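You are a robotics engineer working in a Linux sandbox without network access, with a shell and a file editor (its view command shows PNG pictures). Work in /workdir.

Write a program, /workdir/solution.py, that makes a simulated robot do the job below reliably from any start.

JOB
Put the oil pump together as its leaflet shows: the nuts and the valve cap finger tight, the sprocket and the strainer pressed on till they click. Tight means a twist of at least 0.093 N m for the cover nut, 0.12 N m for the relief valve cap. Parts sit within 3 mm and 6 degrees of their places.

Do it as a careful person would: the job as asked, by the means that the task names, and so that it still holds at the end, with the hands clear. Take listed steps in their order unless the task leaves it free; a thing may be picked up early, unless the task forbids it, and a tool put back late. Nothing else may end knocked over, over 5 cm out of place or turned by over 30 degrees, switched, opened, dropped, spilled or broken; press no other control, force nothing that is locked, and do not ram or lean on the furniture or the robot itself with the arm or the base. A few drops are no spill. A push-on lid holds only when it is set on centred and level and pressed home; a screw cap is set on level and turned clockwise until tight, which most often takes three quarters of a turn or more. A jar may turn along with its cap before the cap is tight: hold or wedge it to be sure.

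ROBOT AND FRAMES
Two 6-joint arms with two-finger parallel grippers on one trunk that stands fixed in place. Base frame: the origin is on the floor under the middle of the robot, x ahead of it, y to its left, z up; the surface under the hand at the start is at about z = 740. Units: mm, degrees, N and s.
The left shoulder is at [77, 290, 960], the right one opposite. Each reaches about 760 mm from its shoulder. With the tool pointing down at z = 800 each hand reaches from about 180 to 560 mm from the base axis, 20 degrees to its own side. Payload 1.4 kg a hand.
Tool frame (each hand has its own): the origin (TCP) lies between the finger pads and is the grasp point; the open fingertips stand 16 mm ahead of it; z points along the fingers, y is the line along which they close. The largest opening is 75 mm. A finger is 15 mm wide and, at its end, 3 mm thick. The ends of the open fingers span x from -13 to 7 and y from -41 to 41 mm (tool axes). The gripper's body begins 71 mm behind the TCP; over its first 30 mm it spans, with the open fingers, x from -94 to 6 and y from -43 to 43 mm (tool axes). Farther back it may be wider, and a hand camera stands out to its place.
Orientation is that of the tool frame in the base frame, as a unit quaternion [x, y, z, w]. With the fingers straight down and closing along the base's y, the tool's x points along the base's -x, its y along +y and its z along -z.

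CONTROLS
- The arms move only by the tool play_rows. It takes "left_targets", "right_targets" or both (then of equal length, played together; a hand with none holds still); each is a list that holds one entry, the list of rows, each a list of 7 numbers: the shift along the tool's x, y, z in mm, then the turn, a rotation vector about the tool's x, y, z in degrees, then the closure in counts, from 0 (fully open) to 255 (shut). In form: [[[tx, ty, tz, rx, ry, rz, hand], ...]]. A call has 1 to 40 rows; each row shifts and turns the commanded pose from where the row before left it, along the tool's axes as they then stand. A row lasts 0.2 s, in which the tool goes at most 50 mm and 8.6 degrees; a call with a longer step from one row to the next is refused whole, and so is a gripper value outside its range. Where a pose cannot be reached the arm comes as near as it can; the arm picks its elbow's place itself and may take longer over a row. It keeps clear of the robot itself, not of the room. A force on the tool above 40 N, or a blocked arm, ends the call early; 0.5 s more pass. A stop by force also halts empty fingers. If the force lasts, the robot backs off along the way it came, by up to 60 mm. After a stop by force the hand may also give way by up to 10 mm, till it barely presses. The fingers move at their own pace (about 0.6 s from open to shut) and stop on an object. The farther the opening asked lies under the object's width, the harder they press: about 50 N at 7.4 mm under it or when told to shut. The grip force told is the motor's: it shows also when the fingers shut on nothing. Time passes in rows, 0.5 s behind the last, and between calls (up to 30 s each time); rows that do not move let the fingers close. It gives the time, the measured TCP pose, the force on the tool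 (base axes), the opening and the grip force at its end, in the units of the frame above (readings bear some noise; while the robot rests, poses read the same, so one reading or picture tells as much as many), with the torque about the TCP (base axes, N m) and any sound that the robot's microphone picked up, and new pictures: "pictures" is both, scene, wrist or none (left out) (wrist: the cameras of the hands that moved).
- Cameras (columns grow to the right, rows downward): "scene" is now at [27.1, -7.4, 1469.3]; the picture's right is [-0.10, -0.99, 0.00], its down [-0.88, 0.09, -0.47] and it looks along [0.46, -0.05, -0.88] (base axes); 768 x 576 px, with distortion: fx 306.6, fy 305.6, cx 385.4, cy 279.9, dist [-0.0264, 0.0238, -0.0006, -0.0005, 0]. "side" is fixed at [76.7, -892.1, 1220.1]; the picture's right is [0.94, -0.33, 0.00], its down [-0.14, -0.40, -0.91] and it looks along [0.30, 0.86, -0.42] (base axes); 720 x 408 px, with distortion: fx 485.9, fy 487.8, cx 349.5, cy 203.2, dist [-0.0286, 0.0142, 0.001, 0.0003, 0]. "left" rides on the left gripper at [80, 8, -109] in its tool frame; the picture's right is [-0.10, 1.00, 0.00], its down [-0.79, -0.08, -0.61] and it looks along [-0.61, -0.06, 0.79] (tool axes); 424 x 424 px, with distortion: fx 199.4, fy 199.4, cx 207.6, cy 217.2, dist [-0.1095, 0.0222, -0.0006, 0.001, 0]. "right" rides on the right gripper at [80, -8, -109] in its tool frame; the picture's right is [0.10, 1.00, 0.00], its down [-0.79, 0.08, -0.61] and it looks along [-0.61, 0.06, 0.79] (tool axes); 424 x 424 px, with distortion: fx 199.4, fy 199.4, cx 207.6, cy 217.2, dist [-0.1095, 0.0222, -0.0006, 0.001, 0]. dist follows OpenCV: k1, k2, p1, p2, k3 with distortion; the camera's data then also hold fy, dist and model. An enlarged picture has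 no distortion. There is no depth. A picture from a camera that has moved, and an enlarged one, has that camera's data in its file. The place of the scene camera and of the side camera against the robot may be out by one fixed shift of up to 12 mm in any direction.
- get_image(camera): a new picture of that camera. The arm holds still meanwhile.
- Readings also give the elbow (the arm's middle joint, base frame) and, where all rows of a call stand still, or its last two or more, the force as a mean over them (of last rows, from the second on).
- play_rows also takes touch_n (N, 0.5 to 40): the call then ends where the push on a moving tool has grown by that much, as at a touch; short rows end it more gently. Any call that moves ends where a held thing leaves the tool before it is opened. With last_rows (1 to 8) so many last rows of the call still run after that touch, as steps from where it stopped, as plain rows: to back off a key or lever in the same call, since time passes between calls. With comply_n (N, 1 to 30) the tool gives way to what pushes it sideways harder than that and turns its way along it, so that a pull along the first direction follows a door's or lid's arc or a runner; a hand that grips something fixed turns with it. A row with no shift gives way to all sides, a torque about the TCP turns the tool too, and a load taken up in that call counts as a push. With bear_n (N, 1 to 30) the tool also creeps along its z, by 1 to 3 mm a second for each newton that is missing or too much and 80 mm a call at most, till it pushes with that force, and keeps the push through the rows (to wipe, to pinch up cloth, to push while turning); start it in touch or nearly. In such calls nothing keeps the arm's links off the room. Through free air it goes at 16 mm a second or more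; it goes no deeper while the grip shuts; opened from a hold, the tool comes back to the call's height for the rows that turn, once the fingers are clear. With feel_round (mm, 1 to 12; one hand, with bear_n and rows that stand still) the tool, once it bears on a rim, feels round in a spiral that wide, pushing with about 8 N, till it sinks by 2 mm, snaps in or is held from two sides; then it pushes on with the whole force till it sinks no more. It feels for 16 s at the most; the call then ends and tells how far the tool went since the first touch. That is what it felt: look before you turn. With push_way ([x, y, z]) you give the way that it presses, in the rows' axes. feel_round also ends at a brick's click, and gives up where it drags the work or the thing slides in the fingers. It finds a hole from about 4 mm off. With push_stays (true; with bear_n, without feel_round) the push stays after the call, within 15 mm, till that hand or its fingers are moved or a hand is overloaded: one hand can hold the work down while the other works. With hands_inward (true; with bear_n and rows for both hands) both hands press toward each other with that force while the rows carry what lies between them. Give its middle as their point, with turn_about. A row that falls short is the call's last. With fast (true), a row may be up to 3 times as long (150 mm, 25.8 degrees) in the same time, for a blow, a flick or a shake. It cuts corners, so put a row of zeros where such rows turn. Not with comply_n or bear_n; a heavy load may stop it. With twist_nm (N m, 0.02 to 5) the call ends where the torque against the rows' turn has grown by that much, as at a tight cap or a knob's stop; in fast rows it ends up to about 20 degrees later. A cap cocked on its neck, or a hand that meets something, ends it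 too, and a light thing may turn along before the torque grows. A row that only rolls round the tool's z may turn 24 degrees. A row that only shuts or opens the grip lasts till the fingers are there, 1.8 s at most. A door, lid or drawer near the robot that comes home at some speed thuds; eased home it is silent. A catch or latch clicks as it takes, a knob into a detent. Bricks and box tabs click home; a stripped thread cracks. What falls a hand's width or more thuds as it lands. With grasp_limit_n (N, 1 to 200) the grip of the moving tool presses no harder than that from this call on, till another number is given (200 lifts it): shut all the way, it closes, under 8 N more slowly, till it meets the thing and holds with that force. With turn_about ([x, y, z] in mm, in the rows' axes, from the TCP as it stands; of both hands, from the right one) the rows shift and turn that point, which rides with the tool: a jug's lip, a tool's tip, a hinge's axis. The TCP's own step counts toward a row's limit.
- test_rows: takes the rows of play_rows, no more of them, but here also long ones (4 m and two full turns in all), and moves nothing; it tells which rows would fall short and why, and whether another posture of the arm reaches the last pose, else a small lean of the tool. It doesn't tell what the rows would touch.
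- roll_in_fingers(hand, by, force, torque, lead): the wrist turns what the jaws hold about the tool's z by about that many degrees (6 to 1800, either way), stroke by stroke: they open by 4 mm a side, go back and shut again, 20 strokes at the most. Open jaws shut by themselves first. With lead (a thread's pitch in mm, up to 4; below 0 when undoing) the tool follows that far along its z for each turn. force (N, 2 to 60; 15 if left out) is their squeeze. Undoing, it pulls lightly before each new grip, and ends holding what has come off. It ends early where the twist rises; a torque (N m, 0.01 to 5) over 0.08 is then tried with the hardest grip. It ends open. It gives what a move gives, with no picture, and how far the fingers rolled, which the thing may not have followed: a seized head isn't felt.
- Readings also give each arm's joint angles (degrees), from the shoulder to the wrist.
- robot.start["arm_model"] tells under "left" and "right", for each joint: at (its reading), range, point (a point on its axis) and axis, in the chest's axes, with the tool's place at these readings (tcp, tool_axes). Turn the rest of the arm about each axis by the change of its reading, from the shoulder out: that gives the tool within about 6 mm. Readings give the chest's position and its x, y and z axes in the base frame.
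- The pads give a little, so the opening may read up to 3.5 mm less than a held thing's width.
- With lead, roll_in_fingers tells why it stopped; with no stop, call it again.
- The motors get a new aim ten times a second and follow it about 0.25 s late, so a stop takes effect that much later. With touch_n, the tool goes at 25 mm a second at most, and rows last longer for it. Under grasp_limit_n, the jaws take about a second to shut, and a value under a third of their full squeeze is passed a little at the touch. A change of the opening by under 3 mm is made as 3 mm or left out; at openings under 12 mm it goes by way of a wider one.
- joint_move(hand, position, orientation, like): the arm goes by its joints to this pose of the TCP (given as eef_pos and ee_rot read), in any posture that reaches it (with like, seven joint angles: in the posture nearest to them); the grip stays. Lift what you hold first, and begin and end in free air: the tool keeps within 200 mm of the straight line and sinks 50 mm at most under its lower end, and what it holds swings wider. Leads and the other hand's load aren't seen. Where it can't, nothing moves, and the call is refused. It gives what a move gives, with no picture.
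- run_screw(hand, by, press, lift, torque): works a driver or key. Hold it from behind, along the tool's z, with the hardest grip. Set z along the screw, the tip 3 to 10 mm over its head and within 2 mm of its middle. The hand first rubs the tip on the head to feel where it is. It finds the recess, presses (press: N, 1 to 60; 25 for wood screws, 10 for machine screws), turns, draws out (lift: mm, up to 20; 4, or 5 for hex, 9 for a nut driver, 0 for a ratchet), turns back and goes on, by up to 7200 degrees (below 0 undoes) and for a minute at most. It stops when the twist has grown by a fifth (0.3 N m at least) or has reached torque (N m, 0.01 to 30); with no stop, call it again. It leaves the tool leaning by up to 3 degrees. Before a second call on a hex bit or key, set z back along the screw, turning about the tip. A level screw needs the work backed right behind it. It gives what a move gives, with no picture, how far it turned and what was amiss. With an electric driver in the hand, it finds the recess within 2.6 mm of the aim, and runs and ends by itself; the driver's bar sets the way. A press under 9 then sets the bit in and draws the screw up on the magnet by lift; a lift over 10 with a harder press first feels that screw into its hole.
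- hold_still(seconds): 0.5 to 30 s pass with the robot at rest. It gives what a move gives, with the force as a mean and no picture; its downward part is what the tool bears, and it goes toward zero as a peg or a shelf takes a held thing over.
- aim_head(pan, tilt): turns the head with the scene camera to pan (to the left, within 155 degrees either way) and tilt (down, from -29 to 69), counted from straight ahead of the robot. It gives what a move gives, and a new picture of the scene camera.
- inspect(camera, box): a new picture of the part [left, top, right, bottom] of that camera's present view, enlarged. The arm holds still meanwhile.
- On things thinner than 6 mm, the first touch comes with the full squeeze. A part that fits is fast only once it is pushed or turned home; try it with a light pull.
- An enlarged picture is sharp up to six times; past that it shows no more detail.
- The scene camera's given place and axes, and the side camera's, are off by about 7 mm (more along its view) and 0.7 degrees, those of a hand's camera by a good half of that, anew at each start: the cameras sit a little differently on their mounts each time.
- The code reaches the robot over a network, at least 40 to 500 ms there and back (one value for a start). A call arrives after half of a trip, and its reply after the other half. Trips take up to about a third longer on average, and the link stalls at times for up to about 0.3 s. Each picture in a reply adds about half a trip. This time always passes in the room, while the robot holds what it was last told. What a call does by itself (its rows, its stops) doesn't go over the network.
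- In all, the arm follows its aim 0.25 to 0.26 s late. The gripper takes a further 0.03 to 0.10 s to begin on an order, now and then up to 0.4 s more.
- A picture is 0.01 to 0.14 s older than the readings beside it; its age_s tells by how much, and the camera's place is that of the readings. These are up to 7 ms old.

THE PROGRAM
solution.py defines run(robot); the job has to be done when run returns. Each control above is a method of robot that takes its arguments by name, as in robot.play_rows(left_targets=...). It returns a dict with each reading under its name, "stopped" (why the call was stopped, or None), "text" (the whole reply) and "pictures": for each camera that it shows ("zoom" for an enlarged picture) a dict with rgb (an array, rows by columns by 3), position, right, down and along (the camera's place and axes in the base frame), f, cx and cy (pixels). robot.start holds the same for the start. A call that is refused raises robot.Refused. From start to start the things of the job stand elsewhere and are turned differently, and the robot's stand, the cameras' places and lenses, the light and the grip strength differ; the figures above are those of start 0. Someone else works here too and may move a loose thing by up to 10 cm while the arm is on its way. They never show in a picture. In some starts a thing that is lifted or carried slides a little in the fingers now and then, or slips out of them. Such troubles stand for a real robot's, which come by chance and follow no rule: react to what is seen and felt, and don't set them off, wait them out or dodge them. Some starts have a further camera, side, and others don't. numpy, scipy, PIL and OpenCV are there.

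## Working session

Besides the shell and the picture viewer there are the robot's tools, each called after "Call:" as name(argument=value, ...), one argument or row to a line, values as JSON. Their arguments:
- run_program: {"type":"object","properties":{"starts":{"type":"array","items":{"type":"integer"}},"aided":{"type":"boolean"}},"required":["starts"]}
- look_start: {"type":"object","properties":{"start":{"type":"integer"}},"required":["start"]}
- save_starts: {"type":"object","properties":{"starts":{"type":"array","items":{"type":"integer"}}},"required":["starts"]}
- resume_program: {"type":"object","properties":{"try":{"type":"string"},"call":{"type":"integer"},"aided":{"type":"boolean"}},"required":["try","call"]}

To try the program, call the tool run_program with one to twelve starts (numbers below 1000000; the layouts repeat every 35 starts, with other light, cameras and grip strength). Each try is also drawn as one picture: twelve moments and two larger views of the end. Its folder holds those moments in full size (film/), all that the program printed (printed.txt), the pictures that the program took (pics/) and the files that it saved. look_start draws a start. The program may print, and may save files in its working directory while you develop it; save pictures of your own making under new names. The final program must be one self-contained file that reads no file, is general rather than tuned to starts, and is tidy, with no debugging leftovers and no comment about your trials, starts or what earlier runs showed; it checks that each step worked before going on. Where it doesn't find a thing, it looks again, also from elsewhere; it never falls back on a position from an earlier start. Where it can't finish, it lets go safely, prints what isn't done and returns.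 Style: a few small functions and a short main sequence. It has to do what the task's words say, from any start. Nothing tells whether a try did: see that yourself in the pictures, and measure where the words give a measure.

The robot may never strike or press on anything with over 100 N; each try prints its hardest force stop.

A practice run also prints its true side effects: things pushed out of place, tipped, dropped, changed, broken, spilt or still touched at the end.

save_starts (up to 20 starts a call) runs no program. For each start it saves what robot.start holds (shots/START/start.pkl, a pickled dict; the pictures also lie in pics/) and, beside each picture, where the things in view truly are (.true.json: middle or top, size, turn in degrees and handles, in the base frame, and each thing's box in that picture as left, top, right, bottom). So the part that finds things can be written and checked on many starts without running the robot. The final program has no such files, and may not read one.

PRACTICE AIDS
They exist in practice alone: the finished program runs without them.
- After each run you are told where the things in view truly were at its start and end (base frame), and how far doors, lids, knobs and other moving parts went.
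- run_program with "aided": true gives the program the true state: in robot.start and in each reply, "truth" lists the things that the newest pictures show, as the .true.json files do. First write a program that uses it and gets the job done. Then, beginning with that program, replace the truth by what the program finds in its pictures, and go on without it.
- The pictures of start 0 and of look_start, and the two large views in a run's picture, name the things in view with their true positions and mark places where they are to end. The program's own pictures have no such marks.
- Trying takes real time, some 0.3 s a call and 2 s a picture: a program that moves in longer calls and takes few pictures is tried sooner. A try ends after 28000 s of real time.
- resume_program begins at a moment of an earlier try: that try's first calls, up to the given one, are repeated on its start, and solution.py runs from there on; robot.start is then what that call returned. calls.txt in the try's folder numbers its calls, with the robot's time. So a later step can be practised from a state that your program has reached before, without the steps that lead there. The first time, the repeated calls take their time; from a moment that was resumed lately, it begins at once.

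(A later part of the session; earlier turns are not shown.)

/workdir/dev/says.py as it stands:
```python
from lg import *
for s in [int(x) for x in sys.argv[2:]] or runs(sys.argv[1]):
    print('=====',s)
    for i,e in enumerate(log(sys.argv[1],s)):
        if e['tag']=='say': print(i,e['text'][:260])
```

Call:
run_program(
  starts=[121,156,110,111,115,119,99,112,122,124,132,136],
  aided=true,
)

```text
start 121: the program ran to its end; ended at 679 s after 268 calls; force stops 0; side effects: none; picture: runs/024_start121/film.png
truly, at the start (base frame, mm): oil pump body middle [514.0, -159.0, 776.0], turned -4.0 degrees; drive gear middle [521.0, -19.0, 782.0], turned -15.0 degrees; idler gear middle [723.0, 96.0, 753.0], turned 5.0 degrees; pump cover middle [475.0, 242.0, 755.0], turned -31.0 degrees; relief plunger middle [508.0, -482.0, 751.0], turned 165.0 degrees; relief spring middle [704.0, -167.0, 754.0], turned -102.0 degrees; cover nut middle [639.0, -61.0, 746.0], turned -9.0 degrees; cover nut middle [732.0, -287.0, 746.0], turned -127.0 degrees; cover nut middle [492.0, -304.0, 746.0], turned 171.0 degrees; drive sprocket middle [429.0, 25.0, 750.0], turned 2.0 degrees; relief valve cap middle [570.0, -356.0, 749.0], turned -45.0 degrees; pickup strainer middle [408.0, -343.0, 757.0], turned -126.0 degrees; brake pad box right front ear middle [26.0, -667.0, 741.0], turned to -0.0 degrees (shut 90.0, open 0.0); brake pad box inner wall middle [74.0, -780.0, 741.0], turned to 0.0 degrees (shut 90.0, open 0.0); brake pad box wall top middle [49.0, -780.0, 741.0], turned to -0.0 degrees (shut 90.0, open 0.0); valve board middle [627.0, -370.0, 752.0], turned -90.0 degrees
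truly, at the end (base frame, mm): oil pump body middle [514.0, -159.0, 776.0], turned -4.0 degrees; drive gear middle [498.0, -158.0, 798.0], turned -28.0 degrees; idler gear middle [750.0, 143.0, 753.0], turned 5.0 degrees; pump cover middle [475.0, 242.0, 755.0], turned -31.0 degrees; relief plunger middle [508.0, -482.0, 751.0], turned 165.0 degrees; relief spring middle [704.0, -167.0, 754.0], turned -102.0 degrees; cover nut middle [639.0, -61.0, 746.0], turned -9.0 degrees; cover nut middle [732.0, -287.0, 746.0], turned -127.0 degrees; cover nut middle [492.0, -304.0, 746.0], turned 171.0 degrees; drive sprocket middle [429.0, 25.0, 750.0], turned 2.0 degrees; relief valve cap middle [570.0, -356.0, 749.0], turned -45.0 degrees; pickup strainer middle [408.0, -343.0, 757.0], turned -126.0 degrees; brake pad box right front ear middle [26.0, -667.0, 741.0], turned to -0.0 degrees (shut 90.0, open 0.0)
truly, parts that move: brake pad box right front ear turns from 90 (shut) to 0 (open) degrees: -0 at the start, -0 to -0 on the way, -0 at the end; brake pad box inner wall turns from 90 (shut) to 0 (open) degrees: 0 at the start, 0 to 0 on the way, 0 at the end; brake pad box wall top turns from 90 (shut) to 0 (open) degrees: -0 at the start, -0 to -0 on the way, -0 at the end; brake pad box right side turns from 90 (shut) to 0 (open) degrees: 0 at the start, 0 to 0 on the way, 0 at the end; brake pad box right back ear turns from 90 (shut) to 0 (open) degrees: 0 at the start, 0 to 0 on the way, 0 at the end
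Attempt 1 at the idler gear: the idler gear is not where it was.
Attempt 2 at the idler gear: no way was found to bring the idler gear to its place.
Attempt 3 at the idler gear: no way was found to bring the idler gear to its place.
Attempt 4 at the idler gear: no way was found to bring the idler gear to its place.
Attempt 5 at the idler gear: no way was found to bring the idler gear to its place.
Attempt 6 at the idler gear: no way was found to bring the idler gear to its place.
Attempt 7 at the idler gear: no way was found to bring the idler gear to its place.
Attempt 8 at the idler gear: no way was found to bring the idler gear to its place.
Not done: idler gear, cover, nut, nut, nut, plunger, spring, valve cap, sprocket, strainer.
END 11 parts, worst 406.2 mm pump cover; tilts [('pickup strainer', 74)]
MB 244 cpu 241 calls 131 looks 42

start 156: the program ran to its end; ended at 703 s after 274 calls; force stops 0; side effects: none; picture: runs/024_start156/film.png
truly, at the start (base frame, mm): oil pump body middle [514.0, -159.0, 776.0], turned -4.0 degrees; drive gear middle [521.0, -19.0, 782.0], turned -15.0 degrees; idler gear middle [723.0, 96.0, 753.0], turned 5.0 degrees; pump cover middle [475.0, 242.0, 755.0], turned -31.0 degrees; relief plunger middle [508.0, -482.0, 751.0], turned 165.0 degrees; relief spring middle [704.0, -167.0, 754.0], turned -102.0 degrees; cover nut middle [639.0, -61.0, 746.0], turned -9.0 degrees; cover nut middle [732.0, -287.0, 746.0], turned -127.0 degrees; cover nut middle [492.0, -304.0, 746.0], turned 171.0 degrees; drive sprocket middle [429.0, 25.0, 750.0], turned 2.0 degrees; relief valve cap middle [570.0, -356.0, 749.0], turned -45.0 degrees; pickup strainer middle [408.0, -343.0, 757.0], turned -126.0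 degrees; gear board middle [637.0, 210.0, 749.0], turned -90.0 degrees; brake pad box right front ear middle [26.0, -667.0, 741.0], turned to -0.0 degrees (shut 90.0, open 0.0)
truly, at the end (base frame, mm): oil pump body middle [514.0, -159.0, 776.0], turned -4.0 degrees; drive gear middle [498.0, -158.0, 798.0], turned -28.0 degrees; idler gear middle [723.0, 96.0, 753.0], turned 5.0 degrees; pump cover middle [475.0, 242.0, 755.0], turned -31.0 degrees; relief plunger middle [508.0, -482.0, 751.0], turned 165.0 degrees; relief spring middle [704.0, -167.0, 754.0], turned -102.0 degrees; cover nut middle [639.0, -61.0, 746.0], turned -9.0 degrees; cover nut middle [732.0, -287.0, 746.0], turned -127.0 degrees; cover nut middle [492.0, -304.0, 746.0], turned 171.0 degrees; drive sprocket middle [429.0, 25.0, 750.0], turned 2.0 degrees; relief valve cap middle [570.0, -356.0, 749.0], turned -45.0 degrees; pickup strainer middle [408.0, -343.0, 757.0], turned -126.0 degrees; brake pad box right front ear middle [26.0, -667.0, 741.0], turned to -0.0 degrees (shut 90.0, open 0.0)
truly, parts that move: brake pad box right front ear turns from 90 (shut) to 0 (open) degrees: -0 at the start, -0 to -0 on the way, -0 at the end; brake pad box right side turns from 90 (shut) to 0 (open) degrees: 0 at the start, 0 to 0 on the way, 0 at the end; brake pad box inner wall turns from 90 (shut) to 0 (open) degrees: 0 at the start, 0 to 0 on the way, 0 at the end; brake pad box wall top turns from 90 (shut) to 0 (open) degrees: -0 at the start, -0 to -0 on the way, -0 at the end
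Attempt 1 at the idler gear: the left arm cannot reach that far.
Attempt 2 at the idler gear: the left arm did not arrive: stopped in row 34 (left hand): the arm was blocked; the commanded pose is now the measured one.
Attempt 3 at the idler gear: the left arm did not arrive: it was held up.
Attempt 4 at the idler gear: the idler gear is not where it was.
Attempt 5 at the idler gear: the left arm cannot reach that far.
Attempt 6 at the idler gear: the idler gear is not where it was.
Attempt 7 at the idler gear: the idler gear is not where it was.
Attempt 8 at the idler gear: the fingers missed the idler gear.
Not done: idler gear, cover, nut, nut, nut, plunger, spring, valve cap, sprocket, strainer.
END 11 parts, worst 406.2 mm pump cover; tilts [('pickup strainer', 74)]
MB 244 cpu 189 calls 145 looks 46

start 110: the program ran to its end; ended at 1828 s after 907 calls; force stops 0; side effects: none; picture: runs/024_start110/film.png
truly, at the start (base frame, mm): oil pump body middle [453.0, 38.0, 776.0], turned -11.0 degrees; drive gear middle [375.0, 432.0, 782.0], turned -75.0 degrees; idler gear middle [521.0, 393.0, 753.0], turned 174.0 degrees; pump cover middle [315.0, 307.0, 755.0], turned -101.0 degrees; relief plunger middle [296.0, -132.0, 751.0], turned -136.0 degrees; relief spring middle [408.0, -101.0, 754.0], turned -168.0 degrees; cover nut middle [246.0, -212.0, 746.0], turned -11.0 degrees; cover nut middle [398.0, -168.0, 746.0], turned 100.0 degrees; cover nut middle [405.0, -217.0, 746.0], turned 14.0 degrees; drive sprocket middle [441.0, 201.0, 750.0], turned 81.0 degrees; relief valve cap middle [557.0, -237.0, 749.0], turned -45.0 degrees; pickup strainer middle [326.0, -204.0, 757.0], turned 149.0 degrees; gear board middle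 [495.0, 266.0, 749.0], turned -70.0 degrees; valve board middle [477.0, -270.0, 752.0], turned -90.0 degrees
truly, at the end (base frame, mm): oil pump body middle [453.0, 37.0, 776.0], turned -11.0 degrees; drive gear middle [437.0, 40.0, 798.0], turned -107.0 degrees; idler gear middle [469.0, 34.0, 779.0], turned 152.0 degrees; pump cover middle [453.0, 37.0, 807.0], turned -11.0 degrees; relief plunger middle [545.0, 19.0, 767.0], turned -106.0 degrees; relief spring middle [545.0, 20.0, 792.0], turned -150.0 degrees; cover nut middle [402.0, 17.0, 806.0], turned -52.0 degrees; cover nut middle [499.0, 28.0, 806.0], turned 139.0 degrees; cover nut middle [414.0, 76.0, 806.0], turned 40.0 degrees; drive sprocket middle [437.0, 40.0, 833.0], turned -137.0 degrees; relief valve cap middle [545.0, 19.0, 816.0], turned 9.0 degrees; pickup strainer middle [363.0, 56.0, 806.0], turned -104.0 degrees; valve board middle [477.0, -270.0, 752.0], turned -90.0 degrees; brake pad box right front ear middle [-124.0, -567.0, 741.0], turned to -0.0 degrees (shut 90.0, open 0.0)
truly, parts that move: brake pad box right front ear turns from 90 (shut) to 0 (open) degrees: -0 at the start, -0 to -0 on the way, -0 at the end; brake pad box inner wall turns from 90 (shut) to 0 (open) degrees: 0 at the start, 0 to 0 on the way, 0 at the end; brake pad box wall top turns from 90 (shut) to 0 (open) degrees: -0 at the start, -0 to -0 on the way, -0 at the end; brake pad box front wall turns from 90 (shut) to 0 (open) degrees: -0 at the start, -0 to -0 on the way, -0 at the end
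Attempt 1 at the idler gear: the idler gear is not where it was.
The oil pump is assembled.
END 11 parts, worst 1.5 mm pickup strainer; tilts []
MB 319 cpu 100 calls 691 looks 193

start 111: the program ran to its end; ended at 1431 s after 780 calls; force stops 0; side effects: none; picture: runs/024_start111/film.png
truly, at the start (base frame, mm): oil pump body middle [459.0, 90.0, 776.0], turned -90.0 degrees; drive gear middle [379.0, 377.0, 782.0], turned 106.0 degrees; idler gear middle [451.0, 509.0, 753.0], turned 157.0 degrees; pump cover middle [236.0, 50.0, 755.0], turned 70.0 degrees; relief plunger middle [364.0, -362.0, 751.0], turned 167.0 degrees; relief spring middle [253.0, -337.0, 754.0], turned -56.0 degrees; cover nut middle [388.0, -74.0, 746.0], turned 13.0 degrees; cover nut middle [529.0, -135.0, 746.0], turned -111.0 degrees; cover nut middle [502.0, -70.0, 746.0], turned 77.0 degrees; drive sprocket middle [459.0, 375.0, 768.0], turned -87.0 degrees; relief valve cap middle [364.0, -280.0, 749.0], turned 65.0 degrees; pickup strainer middle [243.0, -125.0, 757.0], turned -40.0 degrees; gear board middle [493.0, 352.0, 749.0], turned -100.0 degrees; valve board middle [427.0, -220.0, 752.0], turned -90.0 degrees; oil pump leaflet middle [713.0, 109.0, 873.0], turned -86.0 degrees
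truly, at the end (base frame, mm): oil pump body middle [459.0, 90.0, 776.0], turned -90.0 degrees; drive gear middle [460.0, 106.0, 798.0], turned 60.0 degrees; idler gear middle [459.0, 74.0, 779.0], turned 97.0 degrees; pump cover middle [460.0, 90.0, 807.0], turned -90.0 degrees; relief plunger middle [459.0, -4.0, 767.0], turned 26.0 degrees; relief spring middle [459.0, -3.0, 792.0], turned -41.0 degrees; cover nut middle [490.0, 136.0, 806.0], turned -30.0 degrees; cover nut middle [430.0, 136.0, 806.0], turned -81.0 degrees; cover nut middle [459.0, 43.0, 806.0], turned 92.0 degrees; drive sprocket middle [460.0, 106.0, 833.0], turned -130.0 degrees; relief valve cap middle [459.0, -4.0, 816.0], turned 81.0 degrees; pickup strainer middle [460.0, 182.0, 806.0], turned 62.0 degrees; valve board middle [427.0, -220.0, 752.0], turned -90.0 degrees; gear board middle [493.0, 352.0, 749.0], turned -100.0 degrees
truly, parts that move: brake pad box right front ear turns from 90 (shut) to 0 (open) degrees: -0 at the start, -0 to -0 on the way, -0 at the end; brake pad box inner wall turns from 90 (shut) to 0 (open) degrees: 0 at the start, 0 to 0 on the way, 0 at the end; brake pad box wall top turns from 90 (shut) to 0 (open) degrees: -0 at the start, -0 to -0 on the way, -0 at the end; brake pad box front wall turns from 90 (shut) to 0 (open) degrees: -0 at the start, -0 to -0 on the way, -0 at the end
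The oil pump is assembled.
END 11 parts, worst 1.0 mm relief spring; tilts []
MB 308 cpu 93 calls 599 looks 170

start 115: the program ran to its end; ended at 1779 s after 1042 calls; force stops 0; side effects: none; picture: runs/024_start115/film.png
truly, at the start (base frame, mm): oil pump body middle [536.0, -79.0, 776.0], turned 0.0 degrees; drive gear middle [673.0, 479.0, 782.0], turned 14.0 degrees; idler gear middle [547.0, 118.0, 753.0], turned -132.0 degrees; pump cover middle [431.0, 132.0, 755.0], turned 85.0 degrees; relief plunger middle [686.0, -192.0, 751.0], turned -112.0 degrees; relief spring middle [426.0, -171.0, 754.0], turned -130.0 degrees; cover nut middle [366.0, -55.0, 746.0], turned -155.0 degrees; cover nut middle [608.0, -428.0, 746.0], turned 96.0 degrees; cover nut middle [415.0, -235.0, 746.0], turned -117.0 degrees; drive sprocket middle [418.0, 385.0, 750.0], turned -22.0 degrees; relief valve cap middle [508.0, -236.0, 749.0], turned 57.0 degrees; pickup strainer middle [449.0, -310.0, 757.0], turned -49.0 degrees; gear board middle [587.0, 310.0, 749.0], turned -90.0 degrees; valve board middle [577.0, -270.0, 752.0], turned -90.0 degrees; brake pad box right front ear middle [-24.0, -567.0, 741.0], turned to -0.0 degrees (shut 90.0, open 0.0)
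truly, at the end (base frame, mm): oil pump body middle [536.0, -79.0, 776.0], turned 0.0 degrees; drive gear middle [520.0, -79.0, 798.0], turned -39.0 degrees; idler gear middle [552.0, -79.0, 779.0], turned -164.0 degrees; pump cover middle [536.0, -79.0, 807.0], turned 0.0 degrees; relief plunger middle [629.0, -79.0, 767.0], turned -94.0 degrees; relief spring middle [630.0, -79.0, 792.0], turned -75.0 degrees; cover nut middle [490.0, -49.0, 806.0], turned -156.0 degrees; cover nut middle [490.0, -109.0, 806.0], turned 131.0 degrees; cover nut middle [583.0, -79.0, 806.0], turned -49.0 degrees; drive sprocket middle [520.0, -79.0, 833.0], turned -20.0 degrees; relief valve cap middle [630.0, -79.0, 816.0], turned 123.0 degrees; pickup strainer middle [444.0, -79.0, 806.0], turned -102.0 degrees; brake pad box right front ear middle [-24.0, -567.0, 741.0], turned to -0.0 degrees (shut 90.0, open 0.0); brake pad box inner wall middle [24.0, -680.0, 741.0], turned to 0.0 degrees (shut 90.0, open 0.0); brake pad box wall top middle [-1.0, -680.0, 741.0], turned to -0.0 degrees (shut 90.0, open 0.0); brake pad box right side middle [-121.0, -567.0, 741.0], turned to 0.0 degrees (shut 90.0, open 0.0)
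truly, parts that move: brake pad box right front ear turns from 90 (shut) to 0 (open) degrees: -0 at the start, -0 to -0 on the way, -0 at the end; brake pad box right side turns from 90 (shut) to 0 (open) degrees: 0 at the start, 0 to 0 on the way, 0 at the end; brake pad box inner wall turns from 90 (shut) to 0 (open) degrees: 0 at the start, 0 to 0 on the way, 0 at the end; brake pad box wall top turns from 90 (shut) to 0 (open) degrees: -0 at the start, -0 to -0 on the way, -0 at the end
Attempt 1 at the nut: the nut is not where it was.
The oil pump is assembled.
END 11 parts, worst 1.0 mm relief plunger; tilts []
MB 320 cpu 95 calls 810 looks 209

start 119: the program ran to its end; ended at 1920 s after 1030 calls; force stops 0; side effects: none; picture: runs/024_start119/film.png
truly, at the start (base frame, mm): oil pump body middle [545.0, 92.0, 776.0], turned -79.0 degrees; drive gear middle [374.0, 257.0, 782.0], turned 140.0 degrees; idler gear middle [499.0, 301.0, 753.0], turned 90.0 degrees; pump cover middle [279.0, 218.0, 755.0], turned -81.0 degrees; relief plunger middle [377.0, -249.0, 751.0], turned -26.0 degrees; relief spring middle [423.0, -271.0, 754.0], turned 59.0 degrees; cover nut middle [283.0, -66.0, 746.0], turned 75.0 degrees; cover nut middle [279.0, -105.0, 746.0], turned -146.0 degrees; cover nut middle [353.0, 24.0, 746.0], turned 145.0 degrees; drive sprocket middle [352.0, 460.0, 750.0], turned -96.0 degrees; relief valve cap middle [533.0, -78.0, 749.0], turned 115.0 degrees; pickup strainer middle [423.0, -375.0, 757.0], turned 47.0 degrees; gear board middle [528.0, 367.0, 749.0], turned -54.0 degrees; valve board middle [477.0, -220.0, 752.0], turned -90.0 degrees
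truly, at the end (base frame, mm): oil pump body middle [545.0, 92.0, 776.0], turned -79.0 degrees; drive gear middle [541.0, 107.0, 798.0], turned 151.0 degrees; idler gear middle [548.0, 76.0, 779.0], turned -16.0 degrees; pump cover middle [544.0, 92.0, 807.0], turned -79.0 degrees; relief plunger middle [562.0, 0.0, 767.0], turned 56.0 degrees; relief spring middle [564.0, -1.0, 792.0], turned 144.0 degrees; cover nut middle [565.0, 142.0, 806.0], turned 155.0 degrees; cover nut middle [506.0, 131.0, 806.0], turned -89.0 degrees; cover nut middle [554.0, 45.0, 806.0], turned 144.0 degrees; drive sprocket middle [541.0, 107.0, 833.0], turned 52.0 degrees; relief valve cap middle [563.0, -1.0, 816.0], turned 134.0 degrees; pickup strainer middle [527.0, 182.0, 806.0], turned -176.0 degrees; brake pad box right front ear middle [-124.0, -517.0, 741.0], turned to -0.0 degrees (shut 90.0, open 0.0); brake pad box inner wall middle [-76.0, -630.0, 741.0], turned to 0.0 degrees (shut 90.0, open 0.0); brake pad box wall top middle [-101.0, -630.0, 741.0], turned to -0.0 degrees (shut 90.0, open 0.0)
truly, parts that move: brake pad box inner wall turns from 90 (shut) to 0 (open) degrees: 0 at the start, 0 to 0 on the way, 0 at the end; brake pad box front wall turns from 90 (shut) to 0 (open) degrees: -0 at the start, -0 to -0 on the way, -0 at the end; brake pad box left front ear turns from 90 (shut) to 0 (open) degrees: -0 at the start, -0 to -0 on the way, -0 at the end; brake pad box right front ear turns from 90 (shut) to 0 (open) degrees: -0 at the start, -0 to -0 on the way, -0 at the end; brake pad box wall top turns from 90 (shut) to 0 (open) degrees: -0 at the start, -0 to -0 on the way, -0 at the end
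The oil pump is assembled.
END 11 parts, worst 1.3 mm relief spring; tilts []
MB 318 cpu 98 calls 808 looks 211

start 99: the program ran to its end; ended at 1709 s after 797 calls; force stops 0; side effects: none; picture: runs/024_start99/film.png
truly, at the start (base frame, mm): oil pump body middle [452.0, -24.0, 776.0], turned -85.0 degrees; drive gear middle [591.0, 295.0, 782.0], turned -141.0 degrees; idler gear middle [406.0, 334.0, 753.0], turned 1.0 degrees; pump cover middle [347.0, 208.0, 755.0], turned -106.0 degrees; relief plunger middle [550.0, -150.0, 751.0], turned 176.0 degrees; relief spring middle [343.0, -384.0, 754.0], turned 112.0 degrees; cover nut middle [339.0, -97.0, 746.0], turned -134.0 degrees; cover nut middle [293.0, 53.0, 746.0], turned 115.0 degrees; cover nut middle [380.0, -369.0, 746.0], turned -142.0 degrees; drive sprocket middle [434.0, 413.0, 750.0], turned -70.0 degrees; relief valve cap middle [332.0, -153.0, 749.0], turned 10.0 degrees; pickup strainer middle [350.0, -294.0, 757.0], turned 138.0 degrees; valve board middle [477.0, -320.0, 752.0], turned -90.0 degrees; gear board middle [487.0, 260.0, 749.0], turned -90.0 degrees
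truly, at the end (base frame, mm): oil pump body middle [452.0, -24.0, 776.0], turned -85.0 degrees; drive gear middle [450.0, -8.0, 798.0], turned -170.0 degrees; idler gear middle [453.0, -40.0, 779.0], turned -23.0 degrees; pump cover middle [452.0, -25.0, 807.0], turned -85.0 degrees; relief plunger middle [460.0, -118.0, 767.0], turned 3.0 degrees; relief spring middle [460.0, -118.0, 792.0], turned -68.0 degrees; cover nut middle [456.0, -71.0, 806.0], turned -95.0 degrees; cover nut middle [478.0, 24.0, 806.0], turned 88.0 degrees; cover nut middle [418.0, 19.0, 806.0], turned -26.0 degrees; drive sprocket middle [450.0, -8.0, 833.0], turned -98.0 degrees; relief valve cap middle [460.0, -118.0, 816.0], turned -15.0 degrees; pickup strainer middle [444.0, 67.0, 806.0], turned 156.0 degrees; valve board middle [477.0, -320.0, 752.0], turned -90.0 degrees
truly, parts that move: brake pad box inner wall turns from 90 (shut) to 0 (open) degrees: 0 at the start, 0 to 0 on the way, 0 at the end; brake pad box right front ear turns from 90 (shut) to 0 (open) degrees: -0 at the start, -0 to -0 on the way, -0 at the end
The oil pump is assembled.
END 11 parts, worst 1.0 mm pump cover; tilts []
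MB 312 cpu 81 calls 611 looks 175

start 112: the program ran to its end; ended at 2062 s after 1114 calls; force stops 0; side effects: pump valve board was pushed out of place; picture: runs/024_start112/film.png
truly, at the start (base frame, mm): oil pump body middle [513.0, -39.0, 776.0], turned 16.0 degrees; drive gear middle [707.0, 286.0, 782.0], turned 169.0 degrees; idler gear middle [541.0, 365.0, 753.0], turned -164.0 degrees; pump cover middle [417.0, 217.0, 755.0], turned 103.0 degrees; relief plunger middle [434.0, -436.0, 751.0], turned -93.0 degrees; relief spring middle [309.0, -424.0, 754.0], turned 131.0 degrees; cover nut middle [438.0, -379.0, 746.0], turned -41.0 degrees; cover nut middle [336.0, -388.0, 746.0], turned 111.0 degrees; cover nut middle [505.0, -497.0, 746.0], turned 59.0 degrees; drive sprocket middle [320.0, -3.0, 750.0], turned 125.0 degrees; relief valve cap middle [465.0, -203.0, 749.0], turned 96.0 degrees; pickup strainer middle [628.0, -323.0, 757.0], turned -40.0 degrees; gear board middle [537.0, 210.0, 749.0], turned -90.0 degrees; valve board middle [521.0, -326.0, 752.0], turned -86.0 degrees
truly, at the end (base frame, mm): oil pump body middle [508.0, -174.0, 776.0], turned -41.0 degrees; drive gear middle [496.0, -164.0, 798.0], turned 75.0 degrees; idler gear middle [520.0, -185.0, 779.0], turned 90.0 degrees; pump cover middle [508.0, -175.0, 807.0], turned -41.0 degrees; relief plunger middle [580.0, -235.0, 767.0], turned -22.0 degrees; relief spring middle [580.0, -235.0, 792.0], turned -32.0 degrees; cover nut middle [544.0, -205.0, 806.0], turned -83.0 degrees; cover nut middle [493.0, -121.0, 806.0], turned 130.0 degrees; cover nut middle [454.0, -167.0, 806.0], turned 171.0 degrees; drive sprocket middle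 [496.0, -164.0, 833.0], turned 113.0 degrees; relief valve cap middle [580.0, -235.0, 816.0], turned 110.0 degrees; pickup strainer middle [439.0, -114.0, 806.0], turned 107.0 degrees; valve board middle [500.0, -374.0, 752.0], turned -79.0 degrees
truly, parts that move: brake pad box right front ear turns from 90 (shut) to 0 (open) degrees: -0 at the start, -0 to -0 on the way, -0 at the end
Attempt 1 at the nut: the right arm cannot reach that far.
Attempt 2 at the nut: the nut could not be brought to its place.
Attempt 1 at the valve cap: the valve cap is not where it was.
Attempt 2 at the valve cap: the valve cap is not where it was.
Attempt 3 at the valve cap: the valve cap is not seen in the hand.
The oil pump is assembled.
END 11 parts, worst 1.3 mm relief valve cap; tilts []
MB 329 cpu 269 calls 813 looks 230

start 122: the program ran to its end; ended at 1579 s after 823 calls; force stops 0; side effects: none; picture: runs/024_start122/film.png
truly, at the start (base frame, mm): oil pump body middle [430.0, -66.0, 776.0], turned -92.0 degrees; drive gear middle [311.0, 166.0, 782.0], turned 4.0 degrees; idler gear middle [301.0, 75.0, 753.0], turned 43.0 degrees; pump cover middle [272.0, -89.0, 755.0], turned -169.0 degrees; relief plunger middle [417.0, -518.0, 751.0], turned 51.0 degrees; relief spring middle [412.0, -354.0, 754.0], turned -101.0 degrees; cover nut middle [380.0, -429.0, 746.0], turned 153.0 degrees; cover nut middle [574.0, -127.0, 746.0], turned 93.0 degrees; cover nut middle [417.0, -274.0, 746.0], turned -66.0 degrees; drive sprocket middle [494.0, 230.0, 768.0], turned 175.0 degrees; relief valve cap middle [366.0, -236.0, 749.0], turned -43.0 degrees; pickup strainer middle [607.0, -466.0, 757.0], turned 106.0 degrees; valve board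 middle [477.0, -370.0, 752.0], turned -90.0 degrees; gear board middle [513.0, 212.0, 749.0], turned -105.0 degrees
truly, at the end (base frame, mm): oil pump body middle [430.0, -66.0, 776.0], turned -92.0 degrees; drive gear middle [431.0, -50.0, 798.0], turned 7.0 degrees; idler gear middle [429.0, -82.0, 779.0], turned 56.0 degrees; pump cover middle [430.0, -66.0, 807.0], turned -92.0 degrees; relief plunger middle [426.0, -160.0, 767.0], turned -87.0 degrees; relief spring middle [425.0, -159.0, 792.0], turned -78.0 degrees; cover nut middle [402.0, -19.0, 806.0], turned -153.0 degrees; cover nut middle [428.0, -113.0, 806.0], turned 77.0 degrees; cover nut middle [462.0, -21.0, 806.0], turned -29.0 degrees; drive sprocket middle [431.0, -50.0, 833.0], turned 150.0 degrees; relief valve cap middle [426.0, -160.0, 816.0], turned 57.0 degrees; pickup strainer middle [433.0, 26.0, 806.0], turned 75.0 degrees; valve board middle [477.0, -370.0, 752.0], turned -90.0 degrees
truly, parts that move: brake pad box right front ear turns from 90 (shut) to 0 (open) degrees: -0 at the start, -0 to -0 on the way, -0 at the end; brake pad box inner wall turns from 90 (shut) to 0 (open) degrees: 0 at the start, 0 to 0 on the way, 0 at the end
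Attempt 1 at the nut: the pump body is not seen.
The oil pump is assembled.
END 11 parts, worst 2.0 mm relief spring; tilts []
MB 316 cpu 98 calls 625 looks 175

start 124: the program ran to its end; ended at 1440 s after 781 calls; force stops 0; side effects: none; picture: runs/024_start124/film.png
truly, at the start (base frame, mm): oil pump body middle [431.0, -23.0, 776.0], turned -88.0 degrees; drive gear middle [561.0, 221.0, 782.0], turned 157.0 degrees; idler gear middle [397.0, 395.0, 753.0], turned 108.0 degrees; pump cover middle [354.0, 258.0, 755.0], turned -80.0 degrees; relief plunger middle [538.0, -275.0, 751.0], turned 105.0 degrees; relief spring middle [578.0, -405.0, 754.0], turned -60.0 degrees; cover nut middle [235.0, -49.0, 746.0], turned -141.0 degrees; cover nut middle [578.0, -214.0, 746.0], turned -117.0 degrees; cover nut middle [373.0, -301.0, 746.0], turned 20.0 degrees; drive sprocket middle [555.0, -41.0, 750.0], turned 175.0 degrees; relief valve cap middle [358.0, -264.0, 749.0], turned 28.0 degrees; pickup strainer middle [327.0, -183.0, 757.0], turned 73.0 degrees; gear board middle [474.0, 275.0, 749.0], turned -85.0 degrees; valve board middle [477.0, -320.0, 752.0], turned -90.0 degrees
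truly, at the end (base frame, mm): oil pump body middle [431.0, -23.0, 776.0], turned -88.0 degrees; drive gear middle [431.0, -7.0, 798.0], turned 127.0 degrees; idler gear middle [432.0, -39.0, 779.0], turned 34.0 degrees; pump cover middle [432.0, -23.0, 807.0], turned -88.0 degrees; relief plunger middle [435.0, -117.0, 767.0], turned 126.0 degrees; relief spring middle [434.0, -116.0, 792.0], turned -11.0 degrees; cover nut middle [433.0, -70.0, 806.0], turned 133.0 degrees; cover nut middle [460.0, 24.0, 806.0], turned -86.0 degrees; cover nut middle [400.0, 22.0, 806.0], turned 29.0 degrees; drive sprocket middle [431.0, -7.0, 833.0], turned 157.0 degrees; relief valve cap middle [435.0, -117.0, 816.0], turned 123.0 degrees; pickup strainer middle [428.0, 69.0, 806.0], turned 117.0 degrees; valve board middle [477.0, -320.0, 752.0], turned -90.0 degrees; gear board middle [474.0, 275.0, 749.0], turned -85.0 degrees
truly, parts that move: brake pad box right front ear turns from 90 (shut) to 0 (open) degrees: -0 at the start, -0 to -0 on the way, -0 at the end; brake pad box inner wall turns from 90 (shut) to 0 (open) degrees: 0 at the start, 0 to 0 on the way, 0 at the end; brake pad box wall top turns from 90 (shut) to 0 (open) degrees: -0 at the start, -0 to -0 on the way, -0 at the end; brake pad box right side turns from 90 (shut) to 0 (open) degrees: 0 at the start, 0 to 0 on the way, 0 at the end
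The oil pump is assembled.
END 11 parts, worst 1.0 mm pump cover; tilts []
MB 310 cpu 83 calls 595 looks 175

start 132: the program ran to its end; ended at 1501 s after 751 calls; force stops 0; side effects: none; picture: runs/024_start132/film.png
truly, at the start (base frame, mm): oil pump body middle [401.0, 133.0, 776.0], turned 0.0 degrees; drive gear middle [340.0, 243.0, 782.0], turned -178.0 degrees; idler gear middle [525.0, 327.0, 753.0], turned -154.0 degrees; pump cover middle [312.0, 412.0, 755.0], turned 7.0 degrees; relief plunger middle [235.0, -33.0, 751.0], turned -40.0 degrees; relief spring middle [343.0, -292.0, 754.0], turned -15.0 degrees; cover nut middle [361.0, -225.0, 746.0], turned -138.0 degrees; cover nut middle [345.0, -48.0, 746.0], turned 74.0 degrees; cover nut middle [467.0, -394.0, 746.0], turned -8.0 degrees; drive sprocket middle [364.0, -51.0, 759.0], turned 81.0 degrees; relief valve cap middle [284.0, -214.0, 749.0], turned 60.0 degrees; pickup strainer middle [506.0, 15.0, 757.0], turned 87.0 degrees; gear board middle [437.0, 360.0, 749.0], turned -90.0 degrees; valve board middle [427.0, -220.0, 752.0], turned -90.0 degrees; oil pump leaflet middle [691.0, 136.0, 873.0], turned -97.0 degrees
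truly, at the end (base frame, mm): oil pump body middle [401.0, 133.0, 776.0], turned 0.0 degrees; drive gear middle [384.0, 133.0, 798.0], turned -176.0 degrees; idler gear middle [416.0, 133.0, 779.0], turned -161.0 degrees; pump cover middle [401.0, 133.0, 807.0], turned 0.0 degrees; relief plunger middle [494.0, 133.0, 767.0], turned 132.0 degrees; relief spring middle [494.0, 134.0, 792.0], turned -48.0 degrees; cover nut middle [355.0, 164.0, 806.0], turned -9.0 degrees; cover nut middle [448.0, 133.0, 806.0], turned 151.0 degrees; cover nut middle [355.0, 104.0, 806.0], turned 99.0 degrees; drive sprocket middle [384.0, 133.0, 833.0], turned -171.0 degrees; relief valve cap middle [495.0, 133.0, 816.0], turned 140.0 degrees; pickup strainer middle [309.0, 134.0, 806.0], turned -90.0 degrees; gear board middle [437.0, 360.0, 749.0], turned -90.0 degrees; valve board middle [427.0, -220.0, 752.0], turned -90.0 degrees
truly, parts that move: brake pad box right front ear turns from 90 (shut) to 0 (open) degrees: -0 at the start, -0 to -0 on the way, -0 at the end; brake pad box inner wall turns from 90 (shut) to 0 (open) degrees: 0 at the start, 0 to 0 on the way, 0 at the end; brake pad box wall top turns from 90 (shut) to 0 (open) degrees: -0 at the start, -0 to -0 on the way, -0 at the end; brake pad box front wall turns from 90 (shut) to 0 (open) degrees: -0 at the start, -0 to -0 on the way, -0 at the end
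The oil pump is assembled.
END 11 parts, worst 1.4 mm relief spring; tilts []
MB 318 cpu 96 calls 572 looks 168

start 136: the program ran to its end; ended at 1626 s after 816 calls; force stops 0; side effects: none; picture: runs/024_start136/film.png
truly, at the start (base frame, mm): oil pump body middle [298.0, -135.0, 776.0], turned -96.0 degrees; drive gear middle [482.0, 404.0, 782.0], turned 47.0 degrees; idler gear middle [476.0, 336.0, 753.0], turned -29.0 degrees; pump cover middle [296.0, 368.0, 755.0], turned -117.0 degrees; relief plunger middle [355.0, -344.0, 751.0], turned 77.0 degrees; relief spring middle [404.0, -166.0, 747.0], turned -14.0 degrees; cover nut middle [432.0, -361.0, 746.0], turned -77.0 degrees; cover nut middle [412.0, -140.0, 746.0], turned -164.0 degrees; cover nut middle [533.0, -45.0, 746.0], turned -74.0 degrees; drive sprocket middle [445.0, 163.0, 764.0], turned 3.0 degrees; relief valve cap middle [640.0, -288.0, 752.0], turned 112.0 degrees; pickup strainer middle [335.0, -456.0, 757.0], turned -145.0 degrees; gear board middle [483.0, 194.0, 749.0], turned -62.0 degrees; valve board middle [587.0, -190.0, 752.0], turned -85.0 degrees
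truly, at the end (base frame, mm): oil pump body middle [298.0, -135.0, 776.0], turned -96.0 degrees; drive gear middle [300.0, -119.0, 798.0], turned -26.0 degrees; idler gear middle [297.0, -151.0, 779.0], turned -97.0 degrees; pump cover middle [298.0, -135.0, 807.0], turned -96.0 degrees; relief plunger middle [288.0, -229.0, 767.0], turned 2.0 degrees; relief spring middle [290.0, -230.0, 792.0], turned -90.0 degrees; cover nut middle [273.0, -87.0, 806.0], turned 14.0 degrees; cover nut middle [293.0, -182.0, 806.0], turned 120.0 degrees; cover nut middle [333.0, -93.0, 806.0], turned -54.0 degrees; drive sprocket middle [300.0, -119.0, 833.0], turned 173.0 degrees; relief valve cap middle [289.0, -229.0, 816.0], turned 115.0 degrees; pickup strainer middle [308.0, -44.0, 806.0], turned -77.0 degrees; brake pad box right front ear middle [-124.0, -567.0, 741.0], turned to -0.0 degrees (shut 90.0, open 0.0)
truly, parts that move: brake pad box right front ear turns from 90 (shut) to 0 (open) degrees: -0 at the start, -0 to -0 on the way, -0 at the end; brake pad box inner wall turns from 90 (shut) to 0 (open) degrees: 0 at the start, 0 to 0 on the way, 0 at the end; brake pad box wall top turns from 90 (shut) to 0 (open) degrees: -0 at the start, -0 to -0 on the way, -0 at the end; brake pad box front wall turns from 90 (shut) to 0 (open) degrees: -0 at the start, -0 to -0 on the way, -0 at the end
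Attempt 1 at the idler gear: the fingers missed the idler gear.
Attempt 1 at the sprocket: the sprocket is not seen in the hand.
The oil pump is assembled.
END 11 parts, worst 2.4 mm relief spring; tilts [('relief spring', 180)]
MB 297 cpu 130 calls 608 looks 173
```

```bash
cd /workdir/dev; export OPENBLAS_NUM_THREADS=1; python3 says.py 24 112 | grep -E ">>|PRINT|plan|survey|cal " | cut -c1-200 | head -50
```

```text
10 survey 11 parts ['strainer 74']
29 left cal [1.2 1.  0.7 1.3 0.4 0.3 0.9 1.4] foot [11.4  3.  -0. ] off [-0.3  0.5  0.4  2.4 -1.1 -0.4] mag 1.0060
49 right cal [1.8 0.6 1.1 0.2 0.6 1.  0.8 1. ] foot [13.7  4.8 -0.3] off [-0.5  0.8  0.7  2.7 -1.1 -1.6] mag 0.9999
51 >> drive gear t 136.2
57 plan drive gear left final=True grip 65 tilt 0>0 cost 9.4 lean 42>42 q [-2. 64. 51. 21. -2. -4.] [-39.  40.  91.   4.  -2.  -4.] 0.0s
92 >> idler gear t 184.8
99 plan idler gear left final=True grip 13 tilt 0>0 cost 4.9 lean 31>31 q [  5.  42.  99.  10. -15. -30.] [-38.  57.  61.  32. -13. -25.] 0.0s
130 >> cover t 228.2
137 plan cover left final=True grip 19 tilt 0>0 cost 4.8 lean 31>31 q [-23.  27. 122.  15. -26. -63.] [-38.  48.  73.  25.   5.   5.] 0.0s
176 >> nut t 281.9
183 plan nut right final=True grip 4.5 tilt 0>0 cost 5.1 lean 31>31 q [-20.  33. 117.  15. -28. -65.] [ 26.  55.  59.  37. -19. -34.] 0.0s
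235 PRINT Attempt 1 at the nut: the right arm cannot reach that far.
256 survey 11 parts ['strainer 74', 'valve cap 50']
275 left cal [1.6 1.1 0.5 1.1 1.1 0.9 0.9 0.6] foot [ 8.5 -0.6  0.9] off [ 0.2  1.5  0.2  2.3 -0.9 -0.1] mag 1.0046
295 right cal [0.2 0.9 0.8 1.1 1.1 1.6 0.6 0.8] foot [15.1  5.3 -0.2] off [-0.5  0.1  1.2  2.4 -1.  -1.5] mag 1.0054
297 >> nut t 511.3
303 plan nut right final=False grip 4.5 tilt 0>0 cost 208.7 lean 0>0 q [ -6.  43.  98.  36.   1. -54.] [ 39.  32. 118.  27.   1.  39.] 0.3s
327 plan nut right final=False grip 4.5 tilt 0>0 cost 208.6 lean 0>0 q [ 39.  32. 118.  27.   1.  39.] [ 39.  32. 118.  27.   1.  36.] 0.3s
351 plan nut right final=False grip 4.5 tilt 0>0 cost 208.6 lean 0>0 q [ 39.  32. 117.  27.   1.  35.] [ 39.  32. 118.  27.   1.  41.] 0.3s
375 plan nut right final=False grip 4.5 tilt 0>0 cost 208.6 lean 0>0 q [ 39.  32. 118.  27.   1.  41.] [ 40.  32. 117.  27.   1.  33.] 0.4s
399 plan nut right final=False grip 4.5 tilt 0>0 cost 208.7 lean 0>0 q [ 40.  32. 118.  27.   1.  34.] [ 50.  32. 118.  27.   0. -38.] 0.3s
421 PRINT Attempt 2 at the nut: the nut could not be brought to its place.
432 survey 11 parts ['strainer 74', 'valve cap 49']
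433 >> nut t 692.7
455 plan nut right final=True grip 4.5 tilt 0>0 cost 2.0 lean 8>8 q [ 47.  27. 125.  19.  -5. -40.] [ 12.  56.  56.  57.  -2. -16.] 0.0s
608 >> nut t 982.4
615 plan nut right final=True grip 4.5 tilt 0>0 cost 1.3 lean 8>8 q [-16.  24. 131.  16.  -4. -36.] [ 25.  49.  69.  53.  -4. -33.] 0.0s
760 >> nut t 1219.1
767 plan nut right final=True grip 4.5 tilt 0>0 cost 5.2 lean 0>0 q [-30.  64.  58.  56.   1.  64.] [ 22.  45.  77.  55.   1. -17.] 0.0s
906 >> plunger t 1450.5
913 plan plunger right final=True grip 12.5 tilt 0>0 cost 2.0 lean 16>16 q [-20.  36. 108.  21.  11.  40.] [ 8. 54. 58. 48.  0. -1.] 0.0s
941 >> spring t 1492.1
947 plan spring right final=True grip 16 tilt 0>0 cost 2.2 lean 8>8 q [-38.  30. 120.  33.  -4.  39.] [  15.   56.   58.   61.    8. -103.] 0.0s
973 >> valve cap t 1532.4
983 PRINT Attempt 1 at the valve cap: the valve cap is not where it was.
994 survey 11 parts ['strainer 74', 'valve cap 50']
995 >> valve cap t 1573.6
1004 PRINT Attempt 2 at the valve cap: the valve cap is not where it was.
1015 survey 11 parts ['strainer 74', 'valve cap 50']
1016 >> valve cap t 1636.6
1041 plan valve cap right final=True grip 11.5 tilt 0>0 cost 4.9 lean 24>24 q [ 10.  30. 119.   6. -10. -24.] [  5.  49.  67.  43. -16. -41.] 0.0s
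1051 PRINT Attempt 3 at the valve cap: the valve cap is not seen in the hand.
1062 survey 11 parts ['strainer 74']
1063 >> valve cap t 1737.4
1075 plan valve cap right final=True grip 11.5 tilt 0>0 cost 4.7 lean 24>24 q [ 10.  28. 122.   5. -10. -23.] [  5.  49.  67.  43. -16. -41.] 0.0s
1201 >> sprocket t 1936.8
1208 plan sprocket right final=True grip 8 tilt 0>0 cost 1.1 lean 0>0 q [ 57.  41.  98.  37.   0. -67.] [ 24.  42.  76.  59.   1. -90.] 0.0s
1249 >> strainer t 1989.9
1256 plan strainer right final=True grip 56 tilt 75>0 cost 6.6 lean 37>38 q [ -6.  48.  90.   4. -13. -18.] [ 48.  42.  92.  49.  38. -78.] 0.0s
1305 PRINT The oil pump is assembled.
```

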